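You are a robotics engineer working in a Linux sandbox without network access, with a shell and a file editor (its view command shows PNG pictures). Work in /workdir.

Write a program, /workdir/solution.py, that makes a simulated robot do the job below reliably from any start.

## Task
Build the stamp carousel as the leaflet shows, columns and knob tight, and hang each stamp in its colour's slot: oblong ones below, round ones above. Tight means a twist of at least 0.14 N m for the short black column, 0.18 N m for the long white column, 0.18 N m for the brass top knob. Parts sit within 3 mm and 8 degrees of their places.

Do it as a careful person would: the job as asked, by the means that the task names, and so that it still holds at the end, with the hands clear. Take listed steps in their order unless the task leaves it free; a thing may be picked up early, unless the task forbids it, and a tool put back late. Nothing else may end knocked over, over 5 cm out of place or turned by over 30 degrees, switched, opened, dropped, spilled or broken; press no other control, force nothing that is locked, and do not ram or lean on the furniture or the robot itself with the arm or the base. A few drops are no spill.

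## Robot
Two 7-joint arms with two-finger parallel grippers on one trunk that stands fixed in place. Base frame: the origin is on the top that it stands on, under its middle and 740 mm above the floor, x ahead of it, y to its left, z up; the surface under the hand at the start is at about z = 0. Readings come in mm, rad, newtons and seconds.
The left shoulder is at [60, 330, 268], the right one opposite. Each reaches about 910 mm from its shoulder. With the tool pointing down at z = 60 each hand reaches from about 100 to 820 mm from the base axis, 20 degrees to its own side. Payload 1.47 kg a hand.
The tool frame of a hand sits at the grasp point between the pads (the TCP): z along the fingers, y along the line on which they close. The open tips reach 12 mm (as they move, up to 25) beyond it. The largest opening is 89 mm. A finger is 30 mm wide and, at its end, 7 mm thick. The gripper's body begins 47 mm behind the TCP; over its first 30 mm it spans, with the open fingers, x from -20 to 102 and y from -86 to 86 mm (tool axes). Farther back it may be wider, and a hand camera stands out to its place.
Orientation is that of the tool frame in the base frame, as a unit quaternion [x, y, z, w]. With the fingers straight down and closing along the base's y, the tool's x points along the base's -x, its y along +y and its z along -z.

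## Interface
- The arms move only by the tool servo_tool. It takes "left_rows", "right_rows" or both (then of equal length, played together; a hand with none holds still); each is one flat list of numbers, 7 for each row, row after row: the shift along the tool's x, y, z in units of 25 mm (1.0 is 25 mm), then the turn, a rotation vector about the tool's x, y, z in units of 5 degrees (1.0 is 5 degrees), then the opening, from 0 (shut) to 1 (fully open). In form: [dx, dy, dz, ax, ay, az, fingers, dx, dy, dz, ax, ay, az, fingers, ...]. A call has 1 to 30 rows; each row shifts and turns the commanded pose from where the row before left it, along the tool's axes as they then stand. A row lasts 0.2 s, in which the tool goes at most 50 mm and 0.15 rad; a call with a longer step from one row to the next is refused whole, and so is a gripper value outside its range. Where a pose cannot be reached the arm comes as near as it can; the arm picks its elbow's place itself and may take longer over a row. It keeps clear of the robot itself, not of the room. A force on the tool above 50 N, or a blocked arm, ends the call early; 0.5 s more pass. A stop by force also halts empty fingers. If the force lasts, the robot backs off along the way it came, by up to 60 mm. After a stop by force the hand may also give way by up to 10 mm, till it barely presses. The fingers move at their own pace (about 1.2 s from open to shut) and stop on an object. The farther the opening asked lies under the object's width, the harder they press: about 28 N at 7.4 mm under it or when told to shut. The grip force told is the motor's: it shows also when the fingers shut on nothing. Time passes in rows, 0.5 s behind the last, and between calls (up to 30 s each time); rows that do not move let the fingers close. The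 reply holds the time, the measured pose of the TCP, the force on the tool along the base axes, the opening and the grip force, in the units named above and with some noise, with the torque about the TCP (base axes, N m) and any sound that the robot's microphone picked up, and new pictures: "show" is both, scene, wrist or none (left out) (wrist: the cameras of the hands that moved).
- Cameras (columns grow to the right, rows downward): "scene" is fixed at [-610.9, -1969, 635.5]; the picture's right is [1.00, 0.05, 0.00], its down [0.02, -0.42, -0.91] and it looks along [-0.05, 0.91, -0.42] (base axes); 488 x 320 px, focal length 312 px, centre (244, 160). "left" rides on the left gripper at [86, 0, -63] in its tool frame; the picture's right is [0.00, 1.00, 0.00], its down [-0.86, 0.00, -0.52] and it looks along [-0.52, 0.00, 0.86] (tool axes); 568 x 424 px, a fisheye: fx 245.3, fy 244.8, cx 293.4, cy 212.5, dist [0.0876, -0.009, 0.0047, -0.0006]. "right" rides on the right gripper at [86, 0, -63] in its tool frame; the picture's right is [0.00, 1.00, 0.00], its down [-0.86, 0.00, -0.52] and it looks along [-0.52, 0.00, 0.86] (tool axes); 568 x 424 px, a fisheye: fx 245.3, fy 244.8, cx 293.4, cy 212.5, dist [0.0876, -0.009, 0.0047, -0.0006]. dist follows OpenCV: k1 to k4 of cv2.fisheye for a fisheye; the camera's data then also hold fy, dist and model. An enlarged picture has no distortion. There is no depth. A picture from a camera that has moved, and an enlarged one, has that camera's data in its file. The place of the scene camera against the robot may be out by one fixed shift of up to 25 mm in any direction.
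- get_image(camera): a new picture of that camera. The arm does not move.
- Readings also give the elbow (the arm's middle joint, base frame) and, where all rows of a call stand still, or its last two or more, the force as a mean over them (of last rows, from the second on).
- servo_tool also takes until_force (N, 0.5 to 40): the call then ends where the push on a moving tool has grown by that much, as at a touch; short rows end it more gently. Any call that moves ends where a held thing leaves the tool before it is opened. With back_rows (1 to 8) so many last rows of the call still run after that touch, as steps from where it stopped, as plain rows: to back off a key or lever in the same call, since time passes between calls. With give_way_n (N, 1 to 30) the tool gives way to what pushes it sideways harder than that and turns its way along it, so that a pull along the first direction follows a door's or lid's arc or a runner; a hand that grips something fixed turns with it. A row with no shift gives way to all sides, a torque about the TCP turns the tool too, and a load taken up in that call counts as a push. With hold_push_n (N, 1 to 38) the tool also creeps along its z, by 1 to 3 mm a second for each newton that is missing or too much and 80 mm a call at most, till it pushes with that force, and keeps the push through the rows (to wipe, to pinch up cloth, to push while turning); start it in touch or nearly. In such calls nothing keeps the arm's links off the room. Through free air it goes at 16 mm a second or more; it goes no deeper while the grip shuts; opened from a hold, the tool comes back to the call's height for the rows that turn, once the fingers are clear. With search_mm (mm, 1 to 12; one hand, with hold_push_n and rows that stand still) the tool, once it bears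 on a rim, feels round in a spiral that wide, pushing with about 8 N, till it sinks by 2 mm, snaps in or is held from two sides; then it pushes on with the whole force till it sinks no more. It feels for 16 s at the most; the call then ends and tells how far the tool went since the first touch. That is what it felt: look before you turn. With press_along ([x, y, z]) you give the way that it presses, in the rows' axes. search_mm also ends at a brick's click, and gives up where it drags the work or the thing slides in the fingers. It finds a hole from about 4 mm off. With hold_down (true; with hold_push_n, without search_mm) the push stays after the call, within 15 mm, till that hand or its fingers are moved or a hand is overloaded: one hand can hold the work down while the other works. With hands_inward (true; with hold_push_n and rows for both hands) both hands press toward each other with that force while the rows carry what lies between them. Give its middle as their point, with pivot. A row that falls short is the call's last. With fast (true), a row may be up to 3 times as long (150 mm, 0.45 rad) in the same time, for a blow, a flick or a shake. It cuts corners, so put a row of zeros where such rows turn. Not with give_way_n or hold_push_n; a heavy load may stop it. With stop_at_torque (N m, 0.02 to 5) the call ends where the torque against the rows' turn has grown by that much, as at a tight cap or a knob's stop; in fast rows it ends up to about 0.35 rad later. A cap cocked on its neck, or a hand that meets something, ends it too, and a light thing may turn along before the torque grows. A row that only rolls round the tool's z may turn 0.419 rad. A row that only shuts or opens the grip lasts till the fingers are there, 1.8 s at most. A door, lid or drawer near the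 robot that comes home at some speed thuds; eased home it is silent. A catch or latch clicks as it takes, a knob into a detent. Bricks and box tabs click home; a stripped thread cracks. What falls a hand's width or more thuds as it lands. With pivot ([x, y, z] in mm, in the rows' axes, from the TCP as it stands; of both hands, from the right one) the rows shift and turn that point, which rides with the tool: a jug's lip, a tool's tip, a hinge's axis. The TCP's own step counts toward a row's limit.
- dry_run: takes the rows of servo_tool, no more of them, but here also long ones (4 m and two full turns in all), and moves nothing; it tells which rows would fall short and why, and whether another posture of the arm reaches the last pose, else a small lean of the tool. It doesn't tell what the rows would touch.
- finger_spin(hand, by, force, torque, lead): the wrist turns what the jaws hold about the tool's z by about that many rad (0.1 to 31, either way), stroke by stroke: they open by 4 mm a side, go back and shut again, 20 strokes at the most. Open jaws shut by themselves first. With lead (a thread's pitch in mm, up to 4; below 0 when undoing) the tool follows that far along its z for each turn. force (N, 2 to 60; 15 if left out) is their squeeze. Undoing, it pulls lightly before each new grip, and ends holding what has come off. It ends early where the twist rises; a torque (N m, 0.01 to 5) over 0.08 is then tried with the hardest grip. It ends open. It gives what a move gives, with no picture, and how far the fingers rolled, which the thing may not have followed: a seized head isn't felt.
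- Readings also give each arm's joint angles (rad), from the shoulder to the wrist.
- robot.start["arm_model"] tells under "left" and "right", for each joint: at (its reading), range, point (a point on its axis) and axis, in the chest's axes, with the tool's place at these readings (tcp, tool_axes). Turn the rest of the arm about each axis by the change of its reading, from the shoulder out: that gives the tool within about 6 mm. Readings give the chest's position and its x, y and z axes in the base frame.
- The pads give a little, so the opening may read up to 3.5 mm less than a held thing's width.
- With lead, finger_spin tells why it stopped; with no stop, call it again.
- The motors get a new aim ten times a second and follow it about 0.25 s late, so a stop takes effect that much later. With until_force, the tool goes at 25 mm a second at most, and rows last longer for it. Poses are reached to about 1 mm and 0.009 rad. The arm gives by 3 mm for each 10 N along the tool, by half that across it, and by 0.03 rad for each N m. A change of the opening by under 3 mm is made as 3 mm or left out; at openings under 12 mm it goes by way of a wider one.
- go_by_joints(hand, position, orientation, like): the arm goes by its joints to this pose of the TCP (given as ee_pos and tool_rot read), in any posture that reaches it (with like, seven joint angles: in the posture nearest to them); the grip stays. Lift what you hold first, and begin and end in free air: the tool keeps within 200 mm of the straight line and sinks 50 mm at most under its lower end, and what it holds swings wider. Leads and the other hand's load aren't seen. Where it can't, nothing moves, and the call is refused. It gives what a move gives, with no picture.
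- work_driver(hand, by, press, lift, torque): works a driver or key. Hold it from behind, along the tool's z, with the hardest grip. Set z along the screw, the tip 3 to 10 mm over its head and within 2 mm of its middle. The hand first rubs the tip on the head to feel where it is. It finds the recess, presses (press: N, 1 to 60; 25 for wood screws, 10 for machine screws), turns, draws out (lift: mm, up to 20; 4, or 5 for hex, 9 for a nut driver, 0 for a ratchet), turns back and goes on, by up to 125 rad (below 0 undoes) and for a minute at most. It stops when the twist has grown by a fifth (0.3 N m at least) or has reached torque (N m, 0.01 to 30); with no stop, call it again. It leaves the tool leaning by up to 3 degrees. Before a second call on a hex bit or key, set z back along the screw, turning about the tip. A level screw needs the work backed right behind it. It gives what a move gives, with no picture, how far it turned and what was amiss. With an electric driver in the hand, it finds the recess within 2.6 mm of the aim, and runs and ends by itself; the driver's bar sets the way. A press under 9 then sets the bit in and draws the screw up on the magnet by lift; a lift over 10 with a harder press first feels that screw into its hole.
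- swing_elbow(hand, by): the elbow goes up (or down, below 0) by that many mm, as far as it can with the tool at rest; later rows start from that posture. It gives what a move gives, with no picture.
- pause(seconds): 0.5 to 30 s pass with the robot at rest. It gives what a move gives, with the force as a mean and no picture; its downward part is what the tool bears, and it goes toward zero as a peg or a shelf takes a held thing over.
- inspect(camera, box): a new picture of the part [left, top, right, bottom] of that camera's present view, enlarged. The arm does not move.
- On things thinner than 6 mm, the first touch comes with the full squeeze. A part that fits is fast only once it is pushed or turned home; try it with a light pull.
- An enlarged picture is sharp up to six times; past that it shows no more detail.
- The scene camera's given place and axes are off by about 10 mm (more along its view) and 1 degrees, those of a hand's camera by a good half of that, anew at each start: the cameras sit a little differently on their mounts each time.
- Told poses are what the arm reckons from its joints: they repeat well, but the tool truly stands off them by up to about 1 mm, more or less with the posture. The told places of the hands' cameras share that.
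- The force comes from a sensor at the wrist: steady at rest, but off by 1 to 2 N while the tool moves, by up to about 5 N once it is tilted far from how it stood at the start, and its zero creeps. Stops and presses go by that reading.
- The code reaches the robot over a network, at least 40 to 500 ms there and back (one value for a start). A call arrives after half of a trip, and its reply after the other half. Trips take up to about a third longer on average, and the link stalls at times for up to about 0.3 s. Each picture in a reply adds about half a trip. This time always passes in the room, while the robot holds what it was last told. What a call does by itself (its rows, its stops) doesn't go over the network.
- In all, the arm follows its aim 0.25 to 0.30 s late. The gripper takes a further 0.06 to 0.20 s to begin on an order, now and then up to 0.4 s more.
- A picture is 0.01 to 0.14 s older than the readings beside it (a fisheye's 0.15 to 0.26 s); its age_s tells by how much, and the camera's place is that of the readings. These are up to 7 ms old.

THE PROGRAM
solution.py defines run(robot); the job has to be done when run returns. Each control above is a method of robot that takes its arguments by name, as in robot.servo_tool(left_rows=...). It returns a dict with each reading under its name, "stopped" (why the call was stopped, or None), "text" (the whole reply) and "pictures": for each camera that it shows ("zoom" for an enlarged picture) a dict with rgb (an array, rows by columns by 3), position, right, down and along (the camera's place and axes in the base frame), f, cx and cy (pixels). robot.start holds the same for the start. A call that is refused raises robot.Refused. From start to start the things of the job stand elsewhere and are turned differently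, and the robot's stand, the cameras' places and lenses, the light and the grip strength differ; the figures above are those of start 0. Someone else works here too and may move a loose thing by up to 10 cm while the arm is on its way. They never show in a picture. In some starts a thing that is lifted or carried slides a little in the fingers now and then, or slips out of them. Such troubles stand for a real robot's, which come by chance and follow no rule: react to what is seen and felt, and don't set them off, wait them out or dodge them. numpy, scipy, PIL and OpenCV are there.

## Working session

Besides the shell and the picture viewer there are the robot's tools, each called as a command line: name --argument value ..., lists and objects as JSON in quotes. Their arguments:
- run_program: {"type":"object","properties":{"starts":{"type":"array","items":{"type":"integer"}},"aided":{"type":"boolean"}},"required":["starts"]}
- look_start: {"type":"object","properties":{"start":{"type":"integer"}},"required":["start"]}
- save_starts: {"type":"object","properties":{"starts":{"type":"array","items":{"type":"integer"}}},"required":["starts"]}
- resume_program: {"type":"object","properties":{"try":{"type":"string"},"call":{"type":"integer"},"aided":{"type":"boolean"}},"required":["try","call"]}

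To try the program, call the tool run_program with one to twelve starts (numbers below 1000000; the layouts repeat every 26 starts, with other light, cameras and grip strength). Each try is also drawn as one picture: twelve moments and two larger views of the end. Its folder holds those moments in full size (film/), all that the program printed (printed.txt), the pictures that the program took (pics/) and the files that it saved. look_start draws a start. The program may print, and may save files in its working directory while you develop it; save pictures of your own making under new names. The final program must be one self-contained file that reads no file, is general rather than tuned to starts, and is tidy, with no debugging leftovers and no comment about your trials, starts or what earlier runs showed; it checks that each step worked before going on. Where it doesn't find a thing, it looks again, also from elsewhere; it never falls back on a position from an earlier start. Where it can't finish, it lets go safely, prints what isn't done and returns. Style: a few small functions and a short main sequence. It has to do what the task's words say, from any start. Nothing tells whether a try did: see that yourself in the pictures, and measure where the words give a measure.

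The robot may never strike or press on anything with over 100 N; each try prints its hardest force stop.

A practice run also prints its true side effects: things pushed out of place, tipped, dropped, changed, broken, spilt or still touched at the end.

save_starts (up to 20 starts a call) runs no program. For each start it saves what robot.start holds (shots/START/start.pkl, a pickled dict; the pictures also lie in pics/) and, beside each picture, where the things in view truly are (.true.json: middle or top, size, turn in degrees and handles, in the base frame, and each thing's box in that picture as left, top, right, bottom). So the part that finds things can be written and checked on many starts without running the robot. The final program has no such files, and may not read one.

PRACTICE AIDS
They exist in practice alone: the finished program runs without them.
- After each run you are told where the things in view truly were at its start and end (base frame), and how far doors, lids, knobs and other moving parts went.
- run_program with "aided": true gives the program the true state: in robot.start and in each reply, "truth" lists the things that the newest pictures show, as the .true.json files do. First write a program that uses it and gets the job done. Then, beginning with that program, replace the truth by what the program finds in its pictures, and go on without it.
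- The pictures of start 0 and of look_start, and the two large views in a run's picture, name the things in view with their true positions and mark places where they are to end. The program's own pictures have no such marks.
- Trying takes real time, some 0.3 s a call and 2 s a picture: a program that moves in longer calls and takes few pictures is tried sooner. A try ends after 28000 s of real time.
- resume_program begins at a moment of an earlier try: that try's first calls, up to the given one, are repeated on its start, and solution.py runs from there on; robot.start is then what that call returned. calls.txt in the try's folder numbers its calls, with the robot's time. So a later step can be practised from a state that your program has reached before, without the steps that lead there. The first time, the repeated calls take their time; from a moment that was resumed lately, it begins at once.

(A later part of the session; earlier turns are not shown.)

```bash
cd /workdir && cat src/50_find*
```

```text
# ---------------------------------------------------------------- finding things

SURE, LIKELY, SEEN = 0.5, 0.35, 0.3  # shares of a thing's outline that the pictures bear out
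SLOT_PLAY = 2.4  # how far short of its slot's end a stamp may hang
# How far a pose may be out, in mm along and rad round three axes.
ROUGHLY = np.array([20, 20, 12, 0, 0, 0])
ON_TABLE = np.array([6, 6, 0, 0, 0, 0.3])
ANYHOW = np.array([6, 6, 6, 0.2, 0.2, 0.2])
IN_HAND = np.array([2, 0.15, 2, 0.005, 0.075, 0.04])
IN_SLOT = np.array([4, 1.5, 0.5, 0, 0, 0.2])
ON_STUD = np.array([2, 2, 0, 0, 0, 0.08])
ON_THREAD = np.array([0.7, 0.7, 3, 0.01, 0.01, 0])
MOUNT_SPREAD = np.array([6, 6, 8, 0.012, 0.012, 0.012])


def base_in(cell, view):
    """The base's pose in a view of an uncorrected camera, with the quality of that find."""
    best, screens = (0, None), cell.screens(cell.base)
    for _, guess in guesses(view, BASE, BASE.main, Pose(), screens):
        pose, quality = fit([view], cell.base, guess, screens, ROUGHLY, reaches=(14, 10, 6, 3))
        around = view.project(pose @ (90 * circle(24)))
        quality *= (view.has(around, 'table') & view.framed(around)).mean()
        best = best_of([best, (quality, pose)])
    return best


def find_base(cell):
    """Folds the arms up, which is safe in an unknown room, and rolls the hands till one of them sees the base."""
    senses = [np.sign(hand.q[6]) for hand in cell.hands]
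    for roll, (hand, sense) in product((2.5, 1.25, 0, -1.25, -2.5), zip(cell.hands, senses)):
        facing = bearing(hand.pose.p - hand.arm.shoulder)
        if hand.side > 0:
            facing = max(facing, 0.1)  # keeps the elbow off the left wall
        hand.travel(hand.arm.folded(facing, sense * roll, lean=0.7))
        quality, pose = base_in(cell, hand.look())
        if quality > 0.4:
            cell.middle = pose.p * [1, 1, 0]
            cell.base.pose = Pose(cell.middle)
            return
    raise Trouble('the base is nowhere to be seen')


def choose_rest(cell, hand):
    """The folded posture that is turned as far from the other arm as the room allows."""
    postures = [hand.arm.folded(hand.side * angle) for angle in np.arange(1.0, -0.5, -0.1)]
    room = [min(40, hand.gap(q, cell.solids(), hand_balls(60), hand.other.berth())) for q in postures]
    hand.rest = postures[np.argmax(room)]


def tour(cell, hand, stops):
    """Takes a picture at each stop, from the first of its poses that can be reached."""
    views = []
    for poses in stops:
        for pose in poses:
            q = hand.reach([pose], cell.solids(), hand.end_balls(), 25)
            if q is not None and cell.on_table(pose.p[None]):
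                with suppress(NoWay):
                    hand.travel(q, pose)
                    views.append(hand.look())
                    break
    return views


def overview(hand, shift=0.0):
    """Stops from which a hand sees its side of the table, looking this way and that along an arc."""
    foot, arc = hand.arm.shoulder * [1, 1, 0], [(1.3, -1), (0.35, -1), (-0.45, -1), (-0.95, 1), (-0.25, 1), (0.7, 1)]
    return [[Pose(foot + radius * heading(hand.side * (angle + shift)) + 300 * Z,
                  down(hand.side * (angle + shift + way * np.pi / 2))) for radius in (360, 300, 240)]
            for angle, way in arc]


def round_about(hand, point, heights):
    """Stops from which a hand sees a point from all sides."""
    away = bearing(point - hand.arm.shoulder)
    return [[Pose(point * [1, 1, 0] + shift * heading(away) + (height + abs(shift) / 3) * Z,
                  down(away + hand.side * (k + 0.5 - len(heights) / 2) * 2 * np.pi / len(heights)))
             for shift in (0, 50, -50, 110, -110, -200)] for k, height in enumerate(heights)]


def round_carousel(cell, hand):
    """Stops from which a hand sees the carousel from the side, and the table under it."""
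    return [[Pose(cell.base.pose.p + 170 * way + 170 * Z, down(bearing(way) + angle)) for angle in (0, 0.5, -0.5)]
            for way in circle(5)]


def calibrate(cell, hand, views):
    """Corrects a hand's camera by where it sees the base from many sides; returns the base's place by this arm."""
    screens, state = cell.screens(cell.base), np.zeros(8)
    finds = [(view, *base_in(cell, view)) for view in views]
    finds = [(view, pose) for view, quality, pose in finds if quality > 0.3 and apart(pose.p, cell.base.pose.p) < 45]
    if len(finds) < 3:
        raise Trouble(f'the {hand.name} camera does not see the base')

    def misses(x):
        hand.mount = x[:6] * MOUNT_SPREAD
        pose = cell.base.pose + [*x[6:], 0]
        return np.concatenate([trace.merit * trace.misses(pose) for trace in traces] + [0.5 * x[:6]])

    for reach in (3, 2, 1.5):
        traces = [Trace(view, cell.base, pose, screens, reach) for view, pose in finds]
        state = least_squares(misses, state, loss='cauchy', f_scale=0.2 * reach, diff_step=1e-4).x
        misses(state)
        finds = [(view, cell.base.pose + [*state[6:], 0]) for view, _ in finds]
    return finds[0][1]


def find_leaflet(cell, views):
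    """The middle of the leaflet's lower edge: where its rim has white paper inside and something else outside."""
    rim = np.array([(0, y, 0) for y in range(-200, 201, 50)] + list(product([0], (-210, 210), range(20, 150, 25))))
    inward = np.where(rim[:, 2:] > 0, -np.sign(rim[:, 1:2]) * Y, Z)
    feet, scores = cell.middle + np.mgrid[170:260:3, -200:201:3, 0:1].reshape(3, -1).T, 0
    for view, side in product(views, (1, -1)):
        pixels = view.project(feet[:, None] + (rim + 6 * side * inward) @ LEAFLET_LEAN.T)
        scores = scores + side * (view.has(pixels, 'white') & view.framed(pixels)).sum(1)
    return feet[np.argmax(scores)] if scores.max() > 30 else None


def showing(views, thing, pose, screens):
    """The views that show a thing in that pose, the nearest first."""
    probes = pose @ thing.kind.main.probes
    views = [view for view in views if view.shows(probes, screens).mean() > 0.6]
    return sorted(views, key=lambda view: np.linalg.norm(view.eye - pose.p))[:4]


def colour_score(views, thing, pose):
    """How well the views bear out a thing's colours. On the table, white has to end at a white thing's outline."""
    body, scores = thing.kind.parts[0], [likeness(view, thing.kind, pose.p, pose.R) for view in views]
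    for k, view in enumerate(views if body.colour == 'white' and pose.p[2] < 50 else ()):
        _, pixels, normals = view.outline(pose @ body.corners)
        around = pixels + 5 * normals
        scores[k] *= min(1, 1.2 - (view.has(around, 'grey') & view.framed(around)).mean())
    return np.mean(scores or 0)


def settle(views, thing, guess, screens, level=True):
    """Refines a guess at a thing at rest; returns how well the views bear it out, and the pose."""
    views, freedom = showing(views, thing, guess, screens), (ON_TABLE, np.eye(3)) if level else (ANYHOW, guess.R)
    if len(views) < (1 if level else 2):
        return 0, guess
    pose, quality = fit(views, thing, guess, screens, *freedom, reaches=(9, 5, 3, 1.5))
    return quality * colour_score(views, thing, pose), pose


def spun(thing, pose, angle):
    middle = pose @ thing.kind.main.middle
    return upright(middle, angle) @ (pose - middle)


def best_of(finds):
    return max(finds, key=lambda find: find[0])


def candidates(views, thing, rest, screens):
    """The likeliest poses of a thing that rests that way, each with its rating."""
    seeds = sorted([(np.linalg.norm(view.eye - pose.p) / 2000 - score, pose)
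                    for view, cue in product(views, thing.kind.cues)
                    for score, pose in guesses(view, thing.kind, cue, rest, screens)], key=lambda seed: seed[0])
    distinct = []
    for _, pose in seeds:
        if not any(apart(other.p, pose.p) < 12 and other.axis @ pose.axis > 0.9 for other in distinct):
            distinct.append(pose)
    scores, finds = [colour_score(showing(views, thing, pose, screens), thing, pose) for pose in distinct[:60]], []
    for k in np.argsort(scores)[::-1][:12]:
        if scores[k] > 0.45 and (len(finds) < 4 or max(rating for rating, _ in finds) < SURE):
            finds.append(settle(views, thing, distinct[k], screens))
    finds += [settle(views, thing, spun(thing, pose, np.pi), screens)
              for rating, pose in finds if rating > 0.25 and pose.axis[2] < 0.9]
    if finds and 0.2 < best_of(finds)[0] < 0.62:
        pose = best_of(finds)[1]
        nearby = [pose + 7 * way for way in circle(6)] + [spun(thing, pose, angle) for angle in (0.3, -0.3)]
        finds += [settle(views, thing, guess, screens) for guess in nearby]
    return finds


def strays(cell, views, thing, screens):
    """The likeliest poses, each with its rating, of a thing that has landed on a plate of the carousel or its rim."""
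    views = [view for view in views if apart(view.eye, cell.base.pose.p) < 290]
    grid, middle, finds = np.mgrid[-120:121:5, -120:121:5, 0:1].reshape(3, -1).T, thing.kind.height / 2 * Z, []
    for plate, rest in product(cell.plates(), thing.kind.rests) if len(views) > 2 else ():
        spots = plate.pose @ (grid + plate.kind.parts[1].corners[0] * Z + (rest @ middle) * Z)
        spots = spots[(np.linalg.norm(grid, axis=1) < plate.kind.radius + 25)]
        spots, axes = spots[screens.gap(np.c_[spots, np.full(len(spots), 5)]) > 0], headings(thing.kind, rest)
        origins = spots[:, None] - axes @ middle
        scores = sum(standing_out(view, thing.kind, origins, axes) for view in views)
        for _ in range(3):
            spot, way = np.unravel_index(scores.argmax(), scores.shape)
            guess = Pose(origins[spot, way], axes[way])
            finds += [settle(views, thing, guess, screens, level) for level in (True, False)]
            scores[np.linalg.norm(spots - spots[spot], axis=1) < 12] = 0
    return finds


def read_label(views, thing, screens):
    """Turns an oblong stamp's pose half round if the views show its label on the other side."""
    for view in views if thing.kind.labels else ():
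        side = np.sign((view.eye - thing.pose.p) @ thing.pose.R[:, 0])
        face = thing.pose @ np.array([(10 * side, y, z) for y in np.linspace(-13, 13, 9) for z in (5.5, 8, 10.5)])
        pixels = view.project(face)
        size = np.linalg.norm(pixels[12] - pixels[14]) * min(1, np.linalg.norm(pixels[1] - pixels[-2]) / 10)
        if view.shows(face, screens).all() and abs((view.eye - thing.pose.p) @ thing.pose.R[:, 0]) > 30:
            thing.label += side * (0.6 - view.has(pixels, 'wood').mean()) * np.clip(size - 1, 0, 4)
    if thing.label < 0:
        thing.pose, thing.label = thing.pose @ upright([0, 0, 0], np.pi), -thing.label


def find_label(cell, thing):
    """Looks at an oblong stamp from all sides, to see which of them bears the label."""
    hand = cell.nearest_hands(thing.pose.p)[0]
    hand.other.park()
    read_label(tour(cell, hand, round_about(hand, thing.pose.p, [130] * 4)), thing, cell.screens(thing))
    thing.label = max(thing.label, 1)


def search(cell, views, lowest):
    """Looks for the lost things in the views, giving each place to the thing that suits it best.
    Returns all finds as (rating, thing, pose), the best first."""
    finds = []
    for thorough in (False, True):
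        screens = cell.screens()
        for thing in cell.lost():
            found = [find for rest in thing.kind.rests[:None if thorough else 1]
                     for find in candidates(views, thing, rest, screens)]
            found += strays(cell, views, thing, screens) if thorough and thing.last_seen else []
            finds += [(rating, thing, pose) for rating, pose in found]
        finds.sort(key=lambda find: -find[0] - 0.1 * find[1].kind.rests_as_usual(find[2]))
        for rating, thing, pose in finds:
            good = rating > (lowest if thorough or thing.kind.is_plate else 0.6)
            if good and not thing.pose and cell.has_room(thing, pose):
                thing.pose, thing.label = pose, 0
                read_label(views, thing, cell.screens(thing))
    return finds


def survey(cell):
    """Finds the base, corrects both cameras by it and finds the loose things."""
    find_base(cell)
    views, places = [], []
    for hand in cell.hands:
        choose_rest(cell, hand)
    for hand in cell.hands:
        hand.other.park()
        own = tour(cell, hand, overview(hand) + round_about(hand, cell.middle, (60, 170, 60, 170)))
        places.append(calibrate(cell, hand, own))
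        views += own
    cell.base.pose, cell.middle = places[0], places[0].p
    cell.hands[1].bias = places[1].p - places[0].p
    cell.leaflet = find_leaflet(cell, views)
    search(cell, views, LIKELY)


def locate(cell, thing):
    """Looks for a lost thing: round where it was last, then round the carousel, then all over the table.
    A doubtful find is looked at from close by."""
    near, shift, views, tried = (thing.last_seen or cell.base.pose).p, RANDOM.uniform(-0.25, 0.25), [], []
    first, second = cell.nearest_hands(near)

    def look_from(hand, stops, lowest):
        hand.other.park()
        views.extend(tour(cell, hand, stops))
        finds = [] if find_on_carousel(cell, views, thing) else search(cell, views, lowest)
        return [pose.p for rating, other, pose in finds if other is thing and rating > 0.24 and not thing.pose
                and cell.has_room(thing, pose) and all(apart(pose.p, spot) > 30 for spot in tried)]

    for hand, stops in [(first, round_about(first, near, [max(170, near[2] + 130)] * 4)),
                        (first, round_carousel(cell, first)),
                        (first, overview(first, shift)), (second, overview(second, shift))]:
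        for spot in look_from(hand, stops, SURE)[:1]:
            tried.append(spot)
            closest = cell.nearest_hands(spot)[0]
            look_from(closest, round_about(closest, spot, [spot[2] + 130] * 4), LIKELY)
        if thing.pose:
            return
    thing.sought = True
    raise Trouble(f'the {thing.name} is nowhere to be seen')


def find_carousel(cell):
    """Rises clear of wherever the carousel may now be and measures its base or its discs; returns the views."""
    plates = cell.plates()
    part, cell.shaken = plates[-1], True
    height = max(thing.pose.p[2] + thing.kind.height for thing in cell.carousel()) + 120
    for hand in cell.hands:
        with suppress(NoWay):
            hand.slide(hand.aim + max(0, height - hand.aim.p[2]) * Z)
    hand = next(hand for hand in cell.nearest_hands(part.pose.p) if not hand.load)
    hand.other.park()
    views = tour(cell, hand, round_about(hand, part.pose.p, [height] * 4))
    screens = cell.screens(*cell.carousel())
    finds = [settle(views, part, part.pose, screens), *candidates(views, part, Pose(part.pose.p * Z), screens)]
    rating, pose = best_of(finds)
    if rating < 0.2:
        if not part.seated:
            lose(part)
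        raise Trouble(f'the {part.name} is nowhere to be seen')
    cell.move_carousel(part, pose)
    for disc in plates[1:]:
        pose, quality = fit(views, disc, disc.pose, cell.screens(disc), ON_STUD, reaches=(9, 5, 3, 1.5))
        if quality > SEEN:
            cell.move_carousel(disc, pose)
    cell.shaken = False
    return views


# ---------------------------------------------------------------- checking by sight

def missing(cell, views, thing):
    """Whether the views show the spot where a thing should be, but not its colour."""
    main, screens = thing.kind.main, cell.screens(thing)
    probes = thing.pose @ main.probes
    hits = np.concatenate([view.has(view.project(probes), main.colour)[view.shows(probes, screens)] for view in views])
    return len(hits) > 15 and hits.mean() < 0.2


def lose(thing):
    thing.pose, thing.last_seen, thing.seated = None, thing.pose, False


def review(cell, view):
    """Follows up those loose things that the view shows to have been moved."""
    gone = [thing for thing in cell.loose() if apart(thing.pose.p, view.eye) < 300 and missing(cell, [view], thing)]
    for thing in gone:
        lose(thing)
    if gone:
        search(cell, [view], SURE)
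    for thing in gone:
        thing.pose = thing.pose or thing.last_seen


def check_target(cell, view, thing, limit):
    """Corrects the pose of the thing about to be taken, and calls the pick off if it is not as it was."""
    before = thing.pose
    thing.pose, quality = fit([view], thing, before, cell.screens(thing), ON_TABLE)
    thing.label = min(thing.label, 1)
    read_label([view], thing, cell.screens(thing))
    if quality < SEEN:
        thing.pose = before
        lose(thing)
        search(cell, [view], SURE)
    if quality < SEEN or apart(thing.pose.p, before.p) > limit or thing.pose.R[:, 0] @ before.R[:, 0] < 0.95:
        raise Trouble(f'the {thing.name} is not where it was')


def check_hold(cell, view, hand):
    """Corrects the hold; that of a small thing only sideways and round its axis, unless it has plainly slid or swung."""
    thing, tool, before, screens = hand.load, hand.pose, hand.pose @ hand.hold, cell.screens(hand.load)
    pads, finds = tool.nudged([0, 0, fingertip(hand.width) - 11]), []
    freedom = IN_HAND * [1, 1, 1, 1, 1, abs(hand.hold.axis[2]) > 0.7]
    for slide, swing in product((0, 6), (0, 0.13, -0.13, 0.27, -0.27, 0.4, -0.4)):
        guess = pads.nudged(slide * Z, swing * Y) @ pads.inverse() @ before
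        pose, quality = fit([view], thing, guess, screens, freedom, tool.R, (2.5, 1.5, 1.5))
        unseen = Solids(thing.solids(pose)[:1]).hide(pose @ thing.kind.parts[-1].probes, view.eye).mean()
        finds.append((quality * (1 - slide / 75 - 0.3 * abs(swing)) * (1 - 0.4 * unseen), pose))
    quality, pose = best_of(finds)
    if quality > SEEN:
        hold, waist, ends = tool.inverse() @ pose, thing.kind.tips / 2 * Z, np.outer([0, thing.kind.height], Z)
        across_view = np.cross(pose @ ends - before @ ends, unit(before @ ends - view.eye))
        plain = thing.kind.is_plate or np.linalg.norm(across_view, axis=1).max() > 2.5
        turned = hand.hold @ upright([0, 0, 0], (before.inverse() @ pose).yaw)
        hand.hold = hold if plain else turned + Y * (hold @ waist - turned @ waist)


def check_carousel(cell, view, part):
    """Has the carousel measured anew if it does not seem to be where it was; the hand hides too much of it here."""
    quality = fit([view], part, part.pose, cell.screens(part), ON_STUD, reaches=(1.5,))[1]
    cell.shaken = cell.doubted = quality < LIKELY and not cell.doubted
    if cell.shaken:
        raise Trouble(f'the {part.name} does not seem to be where it was')


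def find_on_carousel(cell, views, thing):
    """Looks for a thing that was let go at its place, and notes whether it sits right. Tells whether it is there."""
    if not (thing.last_seen and thing.support.seated) or apart(thing.last_seen.p, thing.place.p) > 40:
        return False
    place, freedom = thing.place, IN_SLOT if thing.hangs else ON_THREAD if thing.twist else ON_STUD
    spot = [*(thing.last_seen if thing.hangs else place).p[:2], place.p[2]]
    turns = [upright(spot, thing.last_seen.yaw + bearing(way)) for way in circle(72 if thing.kind.is_plate else 1)]
    tries = {turns[0], max(turns, key=lambda pose: colour_score(views, thing, pose))}
    pose, quality = max([fit(views, thing, guess, cell.screens(thing), freedom, place.R) for guess in tries],
                        key=lambda find: find[1])
    if quality < SEEN:
        return False
    if freedom is ON_STUD:
        cell.move_carousel(cell.base, cell.base.pose + (pose.p - place.p))
    off = thing.place.inverse() @ pose
    home = off.p[0] < SLOT_PLAY and (np.abs(off.p) < [4, 4, 3]).all() if thing.hangs else np.linalg.norm(off.p) < 3
    thing.seated = thing.tight and home and thing.faces_right(pose)
    thing.pose = upright(thing.place.p if thing.seated else pose.p, pose.yaw)
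    return True
```

```bash
cd /workdir && cat src/60_plan*
```

```text
# ---------------------------------------------------------------- planning

ANGLES = np.radians(sorted(range(-165, 181, 15), key=abs))
EIGHTHS = np.radians([0, 45, -45, 90, -90, 135, -135])
LEANS, TILTS = (0, 0.26, -0.26, 0.47, -0.47, 0.62, -0.62), (0, 0.2, -0.2, 0.38, -0.38)
CARRY = 85  # the height at which fingers and loads pass over the things on the table
RUN_UP = 30  # from how far out a stamp is pushed
# What a grasp is asked for, in turn: the margin with which it leads on to the seat, if it has to; its leans, its own
# margin and the play beside each finger.
ANY_GRASP = [(None, LEANS[:1], 12, 9), (None, LEANS[:1], 6, 6), (None, LEANS[1:], 6, 6), (None, LEANS, 2, 4)]
DIRECT_GRASP = [(8, LEANS[:1], 12, 9), (8, LEANS[:1], 6, 6), (8, LEANS[1:], 6, 6), (2, LEANS, 6, 6)]
BEST_GRASP = [*DIRECT_GRASP, *ANY_GRASP[:3], (2, LEANS, 2, 4), ANY_GRASP[3]]


class Pick:
    """How a hand goes about taking a thing."""

    def __init__(self, hand, thing, tool, width, play):
        self.hand, self.thing, self.width, self.opening = hand, thing, width, round(width + 2 * play)
        self.hold = tool.inverse() @ thing.pose
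        top = (placed(thing.pose, thing.kind.balls) @ [0, 0, 1, 1]).max()
        self.back = max(top + 20, CARRY) - (tool @ [0, 0, fingertip(width)])[2]
        self.posture = None

    def tool(self, share=0.0):
        """The tool's pose at the thing as it now lies, or that share of the way back to where it hovers."""
        return (self.thing.pose @ self.hold.inverse()).nudged([0, 0, -share * self.back])


def at_tips(point, axes, width):
    """The tool's pose when its fingertips, shut on that width, are at the point."""
    return Pose(point, axes).nudged([0, 0, -fingertip(width)])


def grasps(hand, thing, leans, play):
    """Tool poses that take hold of a thing, each with the width closed on; the handiest come first."""
    kind, pose = thing.kind, thing.pose
    if pose.axis[2] > 0.9:
        wish = pose.yaw if kind.labels else bearing(pose.p - hand.arm.shoulder)
        for shallow, lean, angle in product((1, 0)[:1 + thing.hangs], leans, ANGLES):
            aside = shallow * 14 * np.sin(lean)  # brings the thing toward the fingers' lower corners
            point = pose @ [0, 0, kind.tips + shallow * (15 - abs(aside)) * abs(np.sin(lean))]
            yield at_tips(point, down(wish + angle) @ turn(Y, lean), kind.width).nudged(aside * X), kind.width
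        return
    floor = kind.lowest(pose) + 2.5 if kind.lowest(pose) > 5 else 0  # the fingertips keep farther off the carousel
    for lean, tilt, way, at in product(leans, TILTS[:1 if kind.labels else None], (-1, 1), kind.sides):
        axes, middle = down(bearing(way * pose.axis)) @ turn(X, tilt) @ turn(Y, lean), pose @ [0, 0, at]
        width = np.ptp(kind.parts[0].corners @ pose.R.T @ axes[:, 1])
        depth = middle[2] - floor - 1.5 - (width / 2 + play + 7) * abs(np.sin(tilt)) - 15 * abs(np.sin(lean))
        if depth > 2:
            yield at_tips(middle - depth * axes[:, 2] / axes[2, 2], axes, width), width


def can_be_offered(thing, hold):
    """Whether the load is held from the side, with its top away from the camera and free for the other hand."""
    gripped_at = (hold.inverse() @ [0, 0, fingertip(thing.kind.width) - 11])[2]
    return hold.axis[0] < -0.8 and hold.axis[2] > -0.12 and gripped_at < thing.kind.tips - 11


def leads_to_seat(cell, pick, margin):
    """Whether a thing that is picked up so can be seated without being put down again."""
    hold = pick.hold
    case = pick.hand, pick.thing, margin, *np.rint(20 * hold.R[:, 0 if pick.thing.keyed else 2:]).flat
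    if case not in cell.verdicts:
        cell.verdicts[case] = plan_seat(cell, pick.hand, pick.thing, hold, [margin])
    return cell.verdicts[case] or can_be_offered(pick.thing, hold)


def plan_pick(cell, thing, demands, extra=()):
    solids = Solids(cell.fixed(thing, thing.mounted and thing.support) + list(extra))
    for (onward, leans, margin, play), hand in product(demands, cell.nearest_hands(thing.pose.p)):
        for tool, width in grasps(hand, thing, leans, play):
            pick = Pick(hand, thing, tool, width, play)
            if not onward or leads_to_seat(cell, pick, onward):
                way = [pick.tool(1), pick.tool(0.5), tool, *(tool + shift for shift in way_out(cell, thing))]
                pick.posture = hand.reach(way, solids, hand_balls(pick.opening), margin)
                if pick.posture is not None:
                    return pick
    return None


def crowds(cell, thing):
    """Whether a thing stands where the stamps go in, or could not be taken once the carousel is built."""
    distance, base = apart(thing.pose.p, cell.base.pose.p), cell.base.pose
    if thing.mounted or distance > 220:
        return False
    if thing.pose.axis[2] > 0.9 and distance < max(140, 110 + thing.kind.radius):
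        return True
    return not plan_pick(cell, thing, ANY_GRASP[1:3], [(base + 78 * Z, (97, 36)), (base + 168 * Z, (68, 55))])


def choose_pick(cell, thing):
    """The pick of that thing, or of one that has to be put aside first."""
    others = sorted([other for other in cell.loose() if other is not thing and not other.mounted],
                    key=lambda other: apart(other.pose.p, thing.pose.p))
    crowding = [other for other in others if thing is not cell.things[1] and crowds(cell, other)]
    hemming = [other for other in others if apart(other.pose.p, thing.pose.p) < 130 + other.kind.radius]
    for choice in [*crowding, thing, *hemming]:
        pick = plan_pick(cell, choice, BEST_GRASP if choice is thing else ANY_GRASP)
        if pick:
            if choice in hemming and choice not in crowding:
                cell.kept_clear.append((Pose(thing.pose.p), (130, 50)))
            return pick
    lose(thing)
    raise Trouble(f'no hand gets at the {thing.name}')


def tool_for(spot, rest, hold, yaw):
    """The tool's pose, facing that way, for its load to rest so at the spot."""
    tool = rest @ hold.inverse()
    return upright(spot, yaw - tool.yaw) @ tool


def seating_tool(thing, hold, yaw):
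    return thing.place @ hold.inverse() if thing.keyed else tool_for(thing.place.p, Pose(), hold, yaw)


def way_in(thing):
    """The shifts from its place by which a thing comes to it, the farthest first."""
    out = thing.place.R[:, 0]
    mouth = (26 + thing.kind.parts[0].half[0]) * out + 14 * Z
    return [mouth + 31 * Z, mouth, 14 * Z] if thing.hangs else [50 * Z]


def way_out(cell, thing):
    """The shifts by which a thing is lifted clear: off its seat, out from under a disc, or just straight up."""
    if thing.mounted:
        return way_in(thing)[::-1]
    balls, axis = placed(thing.pose, thing.kind.balls), cell.base.pose.p
    cover = max([plate.kind.radius for plate in cell.plates() if plate.pose.p[2] > balls[:, 2].max()], default=-np.inf)
    under = cover + 6 - (cdist(balls[:, :2], [axis[:2]])[:, 0] - balls[:, 3]).min()
    out = max(under, 0) * heading(bearing(balls[:, :3].mean(0) - axis))
    return [4 * Z, 4 * Z + out, CARRY * Z + out] if under > 0 else [CARRY * Z]


def held_well(thing, hold):
    """Whether a part to be screwed on is held along its axis, and any other part well above what it will rest on."""
    if thing.twist:
        return -hold.axis[2] > np.cos(0.08)
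    corners = hold.inverse() @ [(x, 0, fingertip(thing.kind.width)) for x in (-15, 15)]
    return -hold.axis[2] > 0.75 and corners[:, 2].min() > thing.kind.tips - 2.5


def plan_seat(cell, hand, thing, hold, margins=(8, 1)):
    """The posture and pose from which a hand can seat a thing that it holds so, or None."""
    if not held_well(thing, hold):
        return None
    wish = thing.place.yaw if thing.hangs else bearing(thing.place.p - hand.arm.shoulder)
    solids, end = cell.solids(thing, thing.support), hand_balls(thing.kind.width + 9)
    for margin, angle in product(margins, ANGLES[:1 if thing.keyed else None]):
        tool = seating_tool(thing, hold, wish + angle)
        way = [tool + shift for shift in way_in(thing)] + [tool]
        if thing.twist:
            way += [tool.nudged([0, 0, 0], [0, 0, roll]) for roll in (1, 2, 1, 0, -1, -2)]
        posture = hand.reach(way, solids, end, margin)
        if posture is not None:
            return posture, way[0]
    return None


def plan_push(cell, stamp):
    """The hand, posture and last pose for pushing in a stamp that hangs right, but short of its slot's end; or None."""
    place, off = stamp.place, stamp.place.inverse() @ stamp.pose
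    if stamp.hangs and (np.abs(off.p) < [12, 3, 2]).all() and stamp.faces_right(stamp.pose):
        for quarter, hand, lean in product((0, 1, -1, 2), cell.nearest_hands(place.p), (0.26, 0.47, 0.62)):
            touch = place.nudged([11, 0, 54], lean * Y)
            tool = at_tips(touch @ [7 if quarter % 2 else 15, 0, 0], touch.R @ down(quarter * np.pi / 2), 0)
            posture = hand.reach([tool + RUN_UP * place.R[:, 0], tool], cell.solids(stamp), hand_balls(0), 3)
            if posture is not None:
                return hand, posture, tool
    return None


def plan_handover(cell, giver):
    """Where a hand offers its load, low and over a clear spot, and the postures of both arms for it; or None."""
    if not can_be_offered(giver.load, giver.hold):
        return None
    solids, axes = cell.solids(), frame(np.array([0, -giver.side, -1]), np.array([0, giver.side, -1]))
    spots = np.array(list(product((250, 330, 410), range(-200, 201, 50), (170, 230, 300))))
    costs = [spot[2] + abs(spot[1]) / 4 - min(200, apart(spot, cell.base.pose.p)) for spot in spots]
    for spot in spots[np.argsort(costs)]:
        offer = Pose(spot, axes)
        first = giver.reach([offer, offer.nudged([0, 0, -60])], solids, giver.end_balls(), 25)
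        if first is not None:
            tool, rival = taking_tool(giver.load, offer @ giver.hold), giver.berth(first, hand_balls(26)) - [0, 0, 0, 23]
            second = giver.other.reach([tool.nudged([0, 0, -75]), tool], solids, hand_balls(46), 25, rival)
            if second is not None:
                return offer, first, second
    return None


def taking_tool(thing, pose):
    return at_tips(pose @ [0, 0, thing.kind.tips], frame(-pose.axis, X), thing.kind.width)


def free_spots(cell, hand, radius, enough):
    """Spots on the table, at least 40 mm apart; roomy ones that both arms reach come first."""
    spots = cell.middle + np.mgrid[-175:176:25, -500:501:25, 0:1].reshape(3, -1).T
    taken = Solids(cell.fixed()[1:] + cell.kept_clear + [(cell.base.pose, (135, 50))])
    room = taken.gap(np.c_[spots + 8 * Z, np.full(len(spots), radius)])
    reaches = cdist(spots[:, :2], [other.arm.shoulder[:2] for other in cell.hands])
    costs = (4 * (np.abs(reaches - 445) - 175).clip(0).sum(1) - 6 * room.clip(None, enough)
             + np.linalg.norm(spots - hand.pose.p, axis=1) / 4 + RANDOM.uniform(0, 40, len(spots)))
    while room.max() > 8:
        spot = spots[np.argmin(np.where(room > 8, costs, np.inf))]
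        room[np.linalg.norm(spots - spot, axis=1) < 40] = 0
        yield spot


def ways_down(cell, hand):
    """Postures above, and the tool's poses at, spots where a hand can put its load down standing or as it lay."""
    kind, standing = hand.load.kind, hand.hold.axis[2] < -0.75
    lay = hand.load.last_seen
    rest = Pose() if standing else lay - [*(lay @ [0, 0, kind.height / 2])[:2], kind.lowest(lay)]
    solids, end = cell.solids(), np.vstack([hand_balls(round(hand.width + 14)), hand.end_balls()])
    for spot in free_spots(cell, hand, *((kind.radius, 50) if standing else (kind.height / 2, 100))):
        for angle in EIGHTHS:
            tool = tool_for(spot, rest, hand.hold, bearing(spot - hand.arm.shoulder) + angle)
            posture = hand.reach([tool + CARRY * Z, tool + CARRY / 2 * Z, tool + 2 * Z], solids, end, 8)
            if posture is not None:
                yield posture, tool
                if standing:
                    break


def plan_set_down(cell, hand):
    """A way to put the load down, if possible so that it can be taken straight to its seat from there."""
    thing, ways = hand.load, list(islice(ways_down(cell, hand), 40))
    for posture, tool in ways if thing.support.seated else ():
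        thing.pose = tool @ hand.hold
        pick, thing.pose = plan_pick(cell, thing, DIRECT_GRASP[1:]), None
        if pick:
            return posture, tool
    if not ways:
        raise Trouble(f'there is no room to put the {thing.name} down')
    return ways[0]
```

```bash
cd /workdir && cat src/70_steps* src/80_main*
```

```text
# ---------------------------------------------------------------- the steps of the job

PITCH = 1.25
COLUMN_TORQUE, KNOB_TORQUE = 0.35, 0.25  # the columns get more, so that they do not turn on when the knob is tightened


def make_room(cell):
    """Draws the base a little away from an arm's foot if it stands too close to that for every slot to be reached."""
    base, solids = cell.base, Solids(cell.fixed(cell.base)[1:])
    away = base.pose.p - cell.nearest_hands(base.pose.p)[0].arm.shoulder
    if np.hypot(*away[:2]) > 230 or not (pick := plan_pick(cell, base, ANY_GRASP[:2])):
        return
    shift = max((36 * heading(bearing(away) + angle) for angle in ANGLES[:7]),
                key=lambda shift: min(10, solids.gap(placed(base.pose + shift, BASE.balls)).min()))
    hand, cell.shaken = pick.hand, True
    go_to(pick)
    reach_for(pick)
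    hand.grip(0)
    hand.slide(hand.aim + shift, speed=20, until_force=25)
    cell.move_carousel(base, base.pose + (hand.pose.p - pick.tool().p) * [1, 1, 0])
    hand.grip(pick.opening)
    hand.withdraw(CARRY)


def go_to(pick):
    pick.hand.other.park()
    pick.hand.grip(pick.opening)
    pick.hand.travel(pick.posture, pick.tool(1))


def reach_for(pick):
    pick.hand.slide(pick.tool(1))
    if pick.hand.slide(pick.tool(), until_force=3):
        raise Trouble(f'the fingers touched something on their way to the {pick.thing.name}')


def take(cell, pick):
    """Takes hold of a thing and, unless it is on its thread, lifts it clear."""
    hand, thing = pick.hand, pick.thing
    go_to(pick)
    view = hand.look()
    check_target(cell, view, thing, 8)
    review(cell, view)
    reach_for(pick)
    check_target(cell, hand.look(), thing, 4)
    if apart(pick.tool().p, hand.pose.p) > 1.2:
        hand.slide(hand.aim + (pick.tool().p - hand.pose.p) * [1, 1, 0])
    mounted, way = thing.mounted, way_out(cell, thing)
    hand.close_on(thing, thing.pose, pick.width)
    if mounted and thing.twist:
        tighten(cell, hand)
        return check_seat(cell, hand, thing)
    tool = hand.aim
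    for shift in way:
        hand.slide(tool + shift, speed=40 if len(way) > 1 else 120)


def hand_over(cell, giver, offer, first, second):
    """Passes a thing that was picked up lying to the other hand, which takes it along its axis."""
    taker, thing = giver.other, giver.load
    giver.misfits += 1
    taker.park()
    giver.travel(first, offer)
    check_hold(cell, giver.look(), giver)
    pose = giver.pose @ giver.hold
    tool = taking_tool(thing, pose)
    taker.grip(thing.kind.width + 20)
    taker.travel(second, tool.nudged([0, 0, -75]))
    if taker.slide(tool, until_force=4):
        raise Trouble(f'the fingers touched something on their way to the {thing.name}')
    giver.feel()
    taker.close_on(thing, pose, thing.kind.width, excess=9)  # if it is askew, it squares up once the giver lets go
    giver.load = None
    giver.grip(giver.width + 22)
    giver.withdraw(60)
    giver.park()


def set_down(cell, hand):
    thing = hand.load
    hand.other.park()
    posture, tool = plan_set_down(cell, hand)
    hand.travel(posture, tool + CARRY * Z)
    view, rest = hand.look(), tool @ hand.hold
    check_hold(cell, view, hand)
    review(cell, view)
    if (tool @ hand.hold).axis @ rest.axis < 0.97:
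        raise Trouble(f'the {thing.name} has swung round in the fingers')
    if not hand.slide(tool + 22 * Z, until_force=3):
        hand.slide(tool - 6 * Z, speed=10, until_force=3)
    early = (hand.pose @ hand.hold).p[2] > rest.p[2] + 9
    if early and hand.misfits < 4:
        hand.misfits += 1
        cell.kept_clear.append((Pose(rest.p), (60, 50)))
        raise Trouble(f'something is in the way of the {thing.name}')
    hand.give_up_load()
    thing.pose = None if early else rest
    hand.grip(hand.width + 14)
    hand.withdraw(CARRY)


def seat(cell, hand, posture, above):
    """Brings the load to its place on the carousel and fits it there."""
    thing = hand.load
    hand.other.park()
    hand.travel(posture, above)
    view = hand.look()
    check_hold(cell, view, hand)
    if thing.hangs or thing.twist:
        check_carousel(cell, view, thing.support)
    posture, above = plan_seat(cell, hand, thing, hand.hold) or (None, None)
    if above and alike(above, hand.pose) and np.abs(posture - hand.q)[:4].max() < 0.4:
        hand.slide(above)
        (hang if thing.hangs else screw_on if thing.twist else slip_on)(cell, hand, above - way_in(thing)[0])
        check_seat(cell, hand, thing)


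def misfit(cell, hand):
    cell.shaken, hand.misfits = True, hand.misfits + 1
    return Trouble(f'the {hand.load.name} does not go into its place')


def feel_for_stud(hand):
    hand.rows([STILL] * 3, hold_push_n=10, search_mm=5, press_along=(hand.pose.R.T @ -Z).tolist())


def slip_on(cell, hand, tool):
    """Lowers a disc over the stud of its column, which has a thin tip and then a shoulder, and turns it true."""
    disc, touched = hand.load, hand.slide(tool - 5 * Z, speed=15, until_force=2.5)
    for _ in range(3):
        if hand.pose.p[2] > tool.p[2] + 4:
            feel_for_stud(hand)
    if not touched or hand.pose.p[2] > tool.p[2] + 10:
        hand.slide(hand.aim + 40 * Z, speed=40)
        raise misfit(cell, hand)
    hand.give_up_load()
    if find_on_carousel(cell, [hand.look()], disc):
        spin = np.clip(wrap(disc.place.yaw - disc.pose.yaw), -0.25, 0.25)
        hand.slide(upright(disc.place.p, spin) @ (hand.pose - disc.place.p))
        disc.pose = disc.last_seen = upright(disc.pose.p, disc.pose.yaw + spin)
    hand.grip(hand.width + 14)


def screw_on(cell, hand, tool):
    """Lowers a part onto its stud and gives it a first turn; a light pull tells whether the thread has taken."""
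    hand.slide(tool + 14 * Z, until_force=3)
    for retry in (False, True, True):
        if not hand.slide(hand.aim - 15 * Z, speed=8, until_force=3):
            break
        if retry:
            feel_for_stud(hand)
        hand.slide(hand.aim.nudged([0, 0, 0.2], 0.6 * Z))
        height = hand.pose.p[2]
        if hand.slide(hand.aim + 8 * Z, speed=5, until_force=3) and hand.pose.p[2] < height + 3:
            return tighten(cell, hand)
    raise misfit(cell, hand)


def tighten(cell, hand):
    """Spins the part home, and then tries it with the full grip for the twist that it holds."""
    thing = hand.load
    torque = KNOB_TORQUE if thing.kind is KNOB else COLUMN_TORQUE
    hand.give_up_load()
    for _ in range(5):
        reply = cell.call('finger_spin', hand=hand.name, by=31, force=15, torque=torque, lead=PITCH)
        hand.aim, hand.opening = hand.pose, hand.width
        if reply and reply['stopped'] and holds_twist(hand, thing.twist + 0.04):
            thing.tight = True
            return
    raise Trouble(f'the {thing.name} does not get tight')


def holds_twist(hand, twist):
    """Grips the part and turns it on by a few small steps; tells whether it resists with that twist."""
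    if hand.q[6] > 2.5:
        hand.slide(hand.aim.nudged([0, 0, 0], -0.5 * Z))
    opening, idle = hand.opening, hand.read('ft_torque')[2]
    hand.grip(0)
    for _ in range(8):
        hand.rows([(np.zeros(3), 0.035 * Z), STILL, STILL])
        if held := hand.read('ft_torque')[2] - idle >= twist:
            break
    hand.grip(opening)
    return held


def hang(cell, hand, tool):
    """Slides a stamp's neck in to the end of its slot, and lowers its head onto the disc."""
    (out, side, _), (above, mouth, inside) = hand.load.place.R.T, way_in(hand.load)
    for aside in np.outer([0, 2.5, -2.5], side):
        if hand.slide(tool + aside + mouth, until_force=3):
            raise misfit(cell, hand)
        if not hand.slide(tool + aside + inside + 5 * out, speed=12, until_force=4):
            hand.slide(tool + aside + inside - 4 * out, speed=6, until_force=2.5)
        if (hand.pose.p - tool.p) @ out < 6:
            break
        hand.slide(tool + aside + mouth, speed=40)
    else:
        hand.slide(tool + above)
        raise misfit(cell, hand)
    rest = hand.pose - inside + 0.7 * out
    if not hand.slide(rest + 4 * Z, until_force=6):
        hand.slide(rest - 2 * Z, speed=8, until_force=2.5)
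    hand.give_up_load()
    hand.grip(31)


def push_home(cell, hand, posture, tool, stamp):
    """Pushes a stamp to the end of its slot with a corner of the shut fingers."""
    clear = tool + RUN_UP * stamp.place.R[:, 0]
    hand.other.park()
    hand.grip(0)
    hand.travel(posture, clear)
    hand.slide(tool, speed=10, until_force=2.5)
    hand.slide(clear)
    stamp.last_seen = stamp.place
    check_seat(cell, hand, stamp)


def check_seat(cell, hand, thing):
    """Looks at a thing that was just let go at its place, and draws the hand back."""
    view = hand.look()
    hand.withdraw(thing.kind.height - thing.kind.tips + 30)
    if not find_on_carousel(cell, [view], thing) or not thing.seated:
        cell.shaken = True
        if not thing.kind.is_plate:
            lose(thing)
        raise Trouble(f'the {thing.name} does not seem to sit right')
    if thing.twist:
        find_carousel(cell)
        cell.wound = thing.support.pose.yaw


def check_all(cell):
    """Looks the finished carousel over for stamps that have left their places and for threads that were turned back."""
    views = find_carousel(cell)
    for thing in cell.things:
        if thing.hangs and missing(cell, views, thing):
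            lose(thing)
        elif thing.hangs:
            pose, quality = fit(views, thing, thing.pose, cell.screens(thing), IN_SLOT, thing.place.R)
            crept = (thing.place.inverse() @ pose).p[0]
            if quality > SURE and crept > SLOT_PLAY:
                thing.pose, thing.seated = thing.place.nudged(crept * X), False
        elif thing.kind is KNOB and wrap(thing.support.pose.yaw - cell.wound) > np.radians(4):
            thing.seated = thing.tight = False


# ---------------------------------------------------------------- the job

def advance(cell, thing):
    """Takes the next step toward having that thing seated."""
    hand, lost = cell.carrier(), [other for other in cell.lost() if other is thing or not other.sought]
    if cell.shaken:
        find_carousel(cell)
    elif not hand and lost:
        locate(cell, lost[0])
    elif not hand and thing.kind.labels and thing.label < 0.8:
        find_label(cell, thing)
    elif not hand and (plan := plan_push(cell, thing)):
        push_home(cell, *plan, thing)
    elif not hand:
        take(cell, choose_pick(cell, thing))
    elif hand.load is thing and hand.misfits < 2 and (plan := plan_seat(cell, hand, thing, hand.hold)):
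        seat(cell, hand, *plan)
    elif hand.load is thing and hand.misfits < 2 and (plan := plan_handover(cell, hand)):
        hand_over(cell, hand, *plan)
    else:
        set_down(cell, hand)


def back_off(cell):
    """Draws the hands back from whatever went wrong, the empty one first."""
    for hand in sorted(cell.hands, key=lambda hand: bool(hand.load)):
        if hand.rest is not None and hand.pose.p[2] < 340:
            if not hand.load and hand.opening == 0:
                hand.grip(hand.width + 14)
            hand.withdraw(40)


def attempt(cell, step, *arguments):
    """Runs a step; tells whether it went without trouble."""
    try:
        step(cell, *arguments)
        return True
    except Trouble as trouble:
        print(f'Trying again: {trouble}.')
        return step is not back_off and attempt(cell, back_off) and False


def see_to(cell, thing):
    """Works on a thing till it is seated or too much has gone wrong; tells whether it is seated."""
    steps = troubles = 0
    cell.kept_clear.clear()
    for hand in cell.hands:
        hand.barred.clear()
    while not thing.seated and steps < 30 and troubles < 10:
        steps, troubles = steps + 1, troubles + (not attempt(cell, advance, thing))
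    return thing.seated


def build(cell):
    """Seats the things in their order, till all are there at a last look or one cannot be seated."""
    for _ in range(3):
        if not all(see_to(cell, thing) for thing in cell.things):
            return
        if attempt(cell, check_all) and all(thing.seated for thing in cell.things):
            return


def leave(cell):
    if cell.carrier():
        set_down(cell, cell.carrier())
    for hand in cell.hands:
        hand.park()


def run(robot):
    cell = Cell(robot)
    if any(attempt(cell, survey) for _ in range(3)):
        attempt(cell, make_room)
        build(cell)
        any(attempt(cell, leave) for _ in range(3))
    left = [thing.name for thing in cell.things if not thing.seated]
    print('Not done: ' + ', '.join(left) if left else 'The carousel is built and all stamps hang in their slots.')
```

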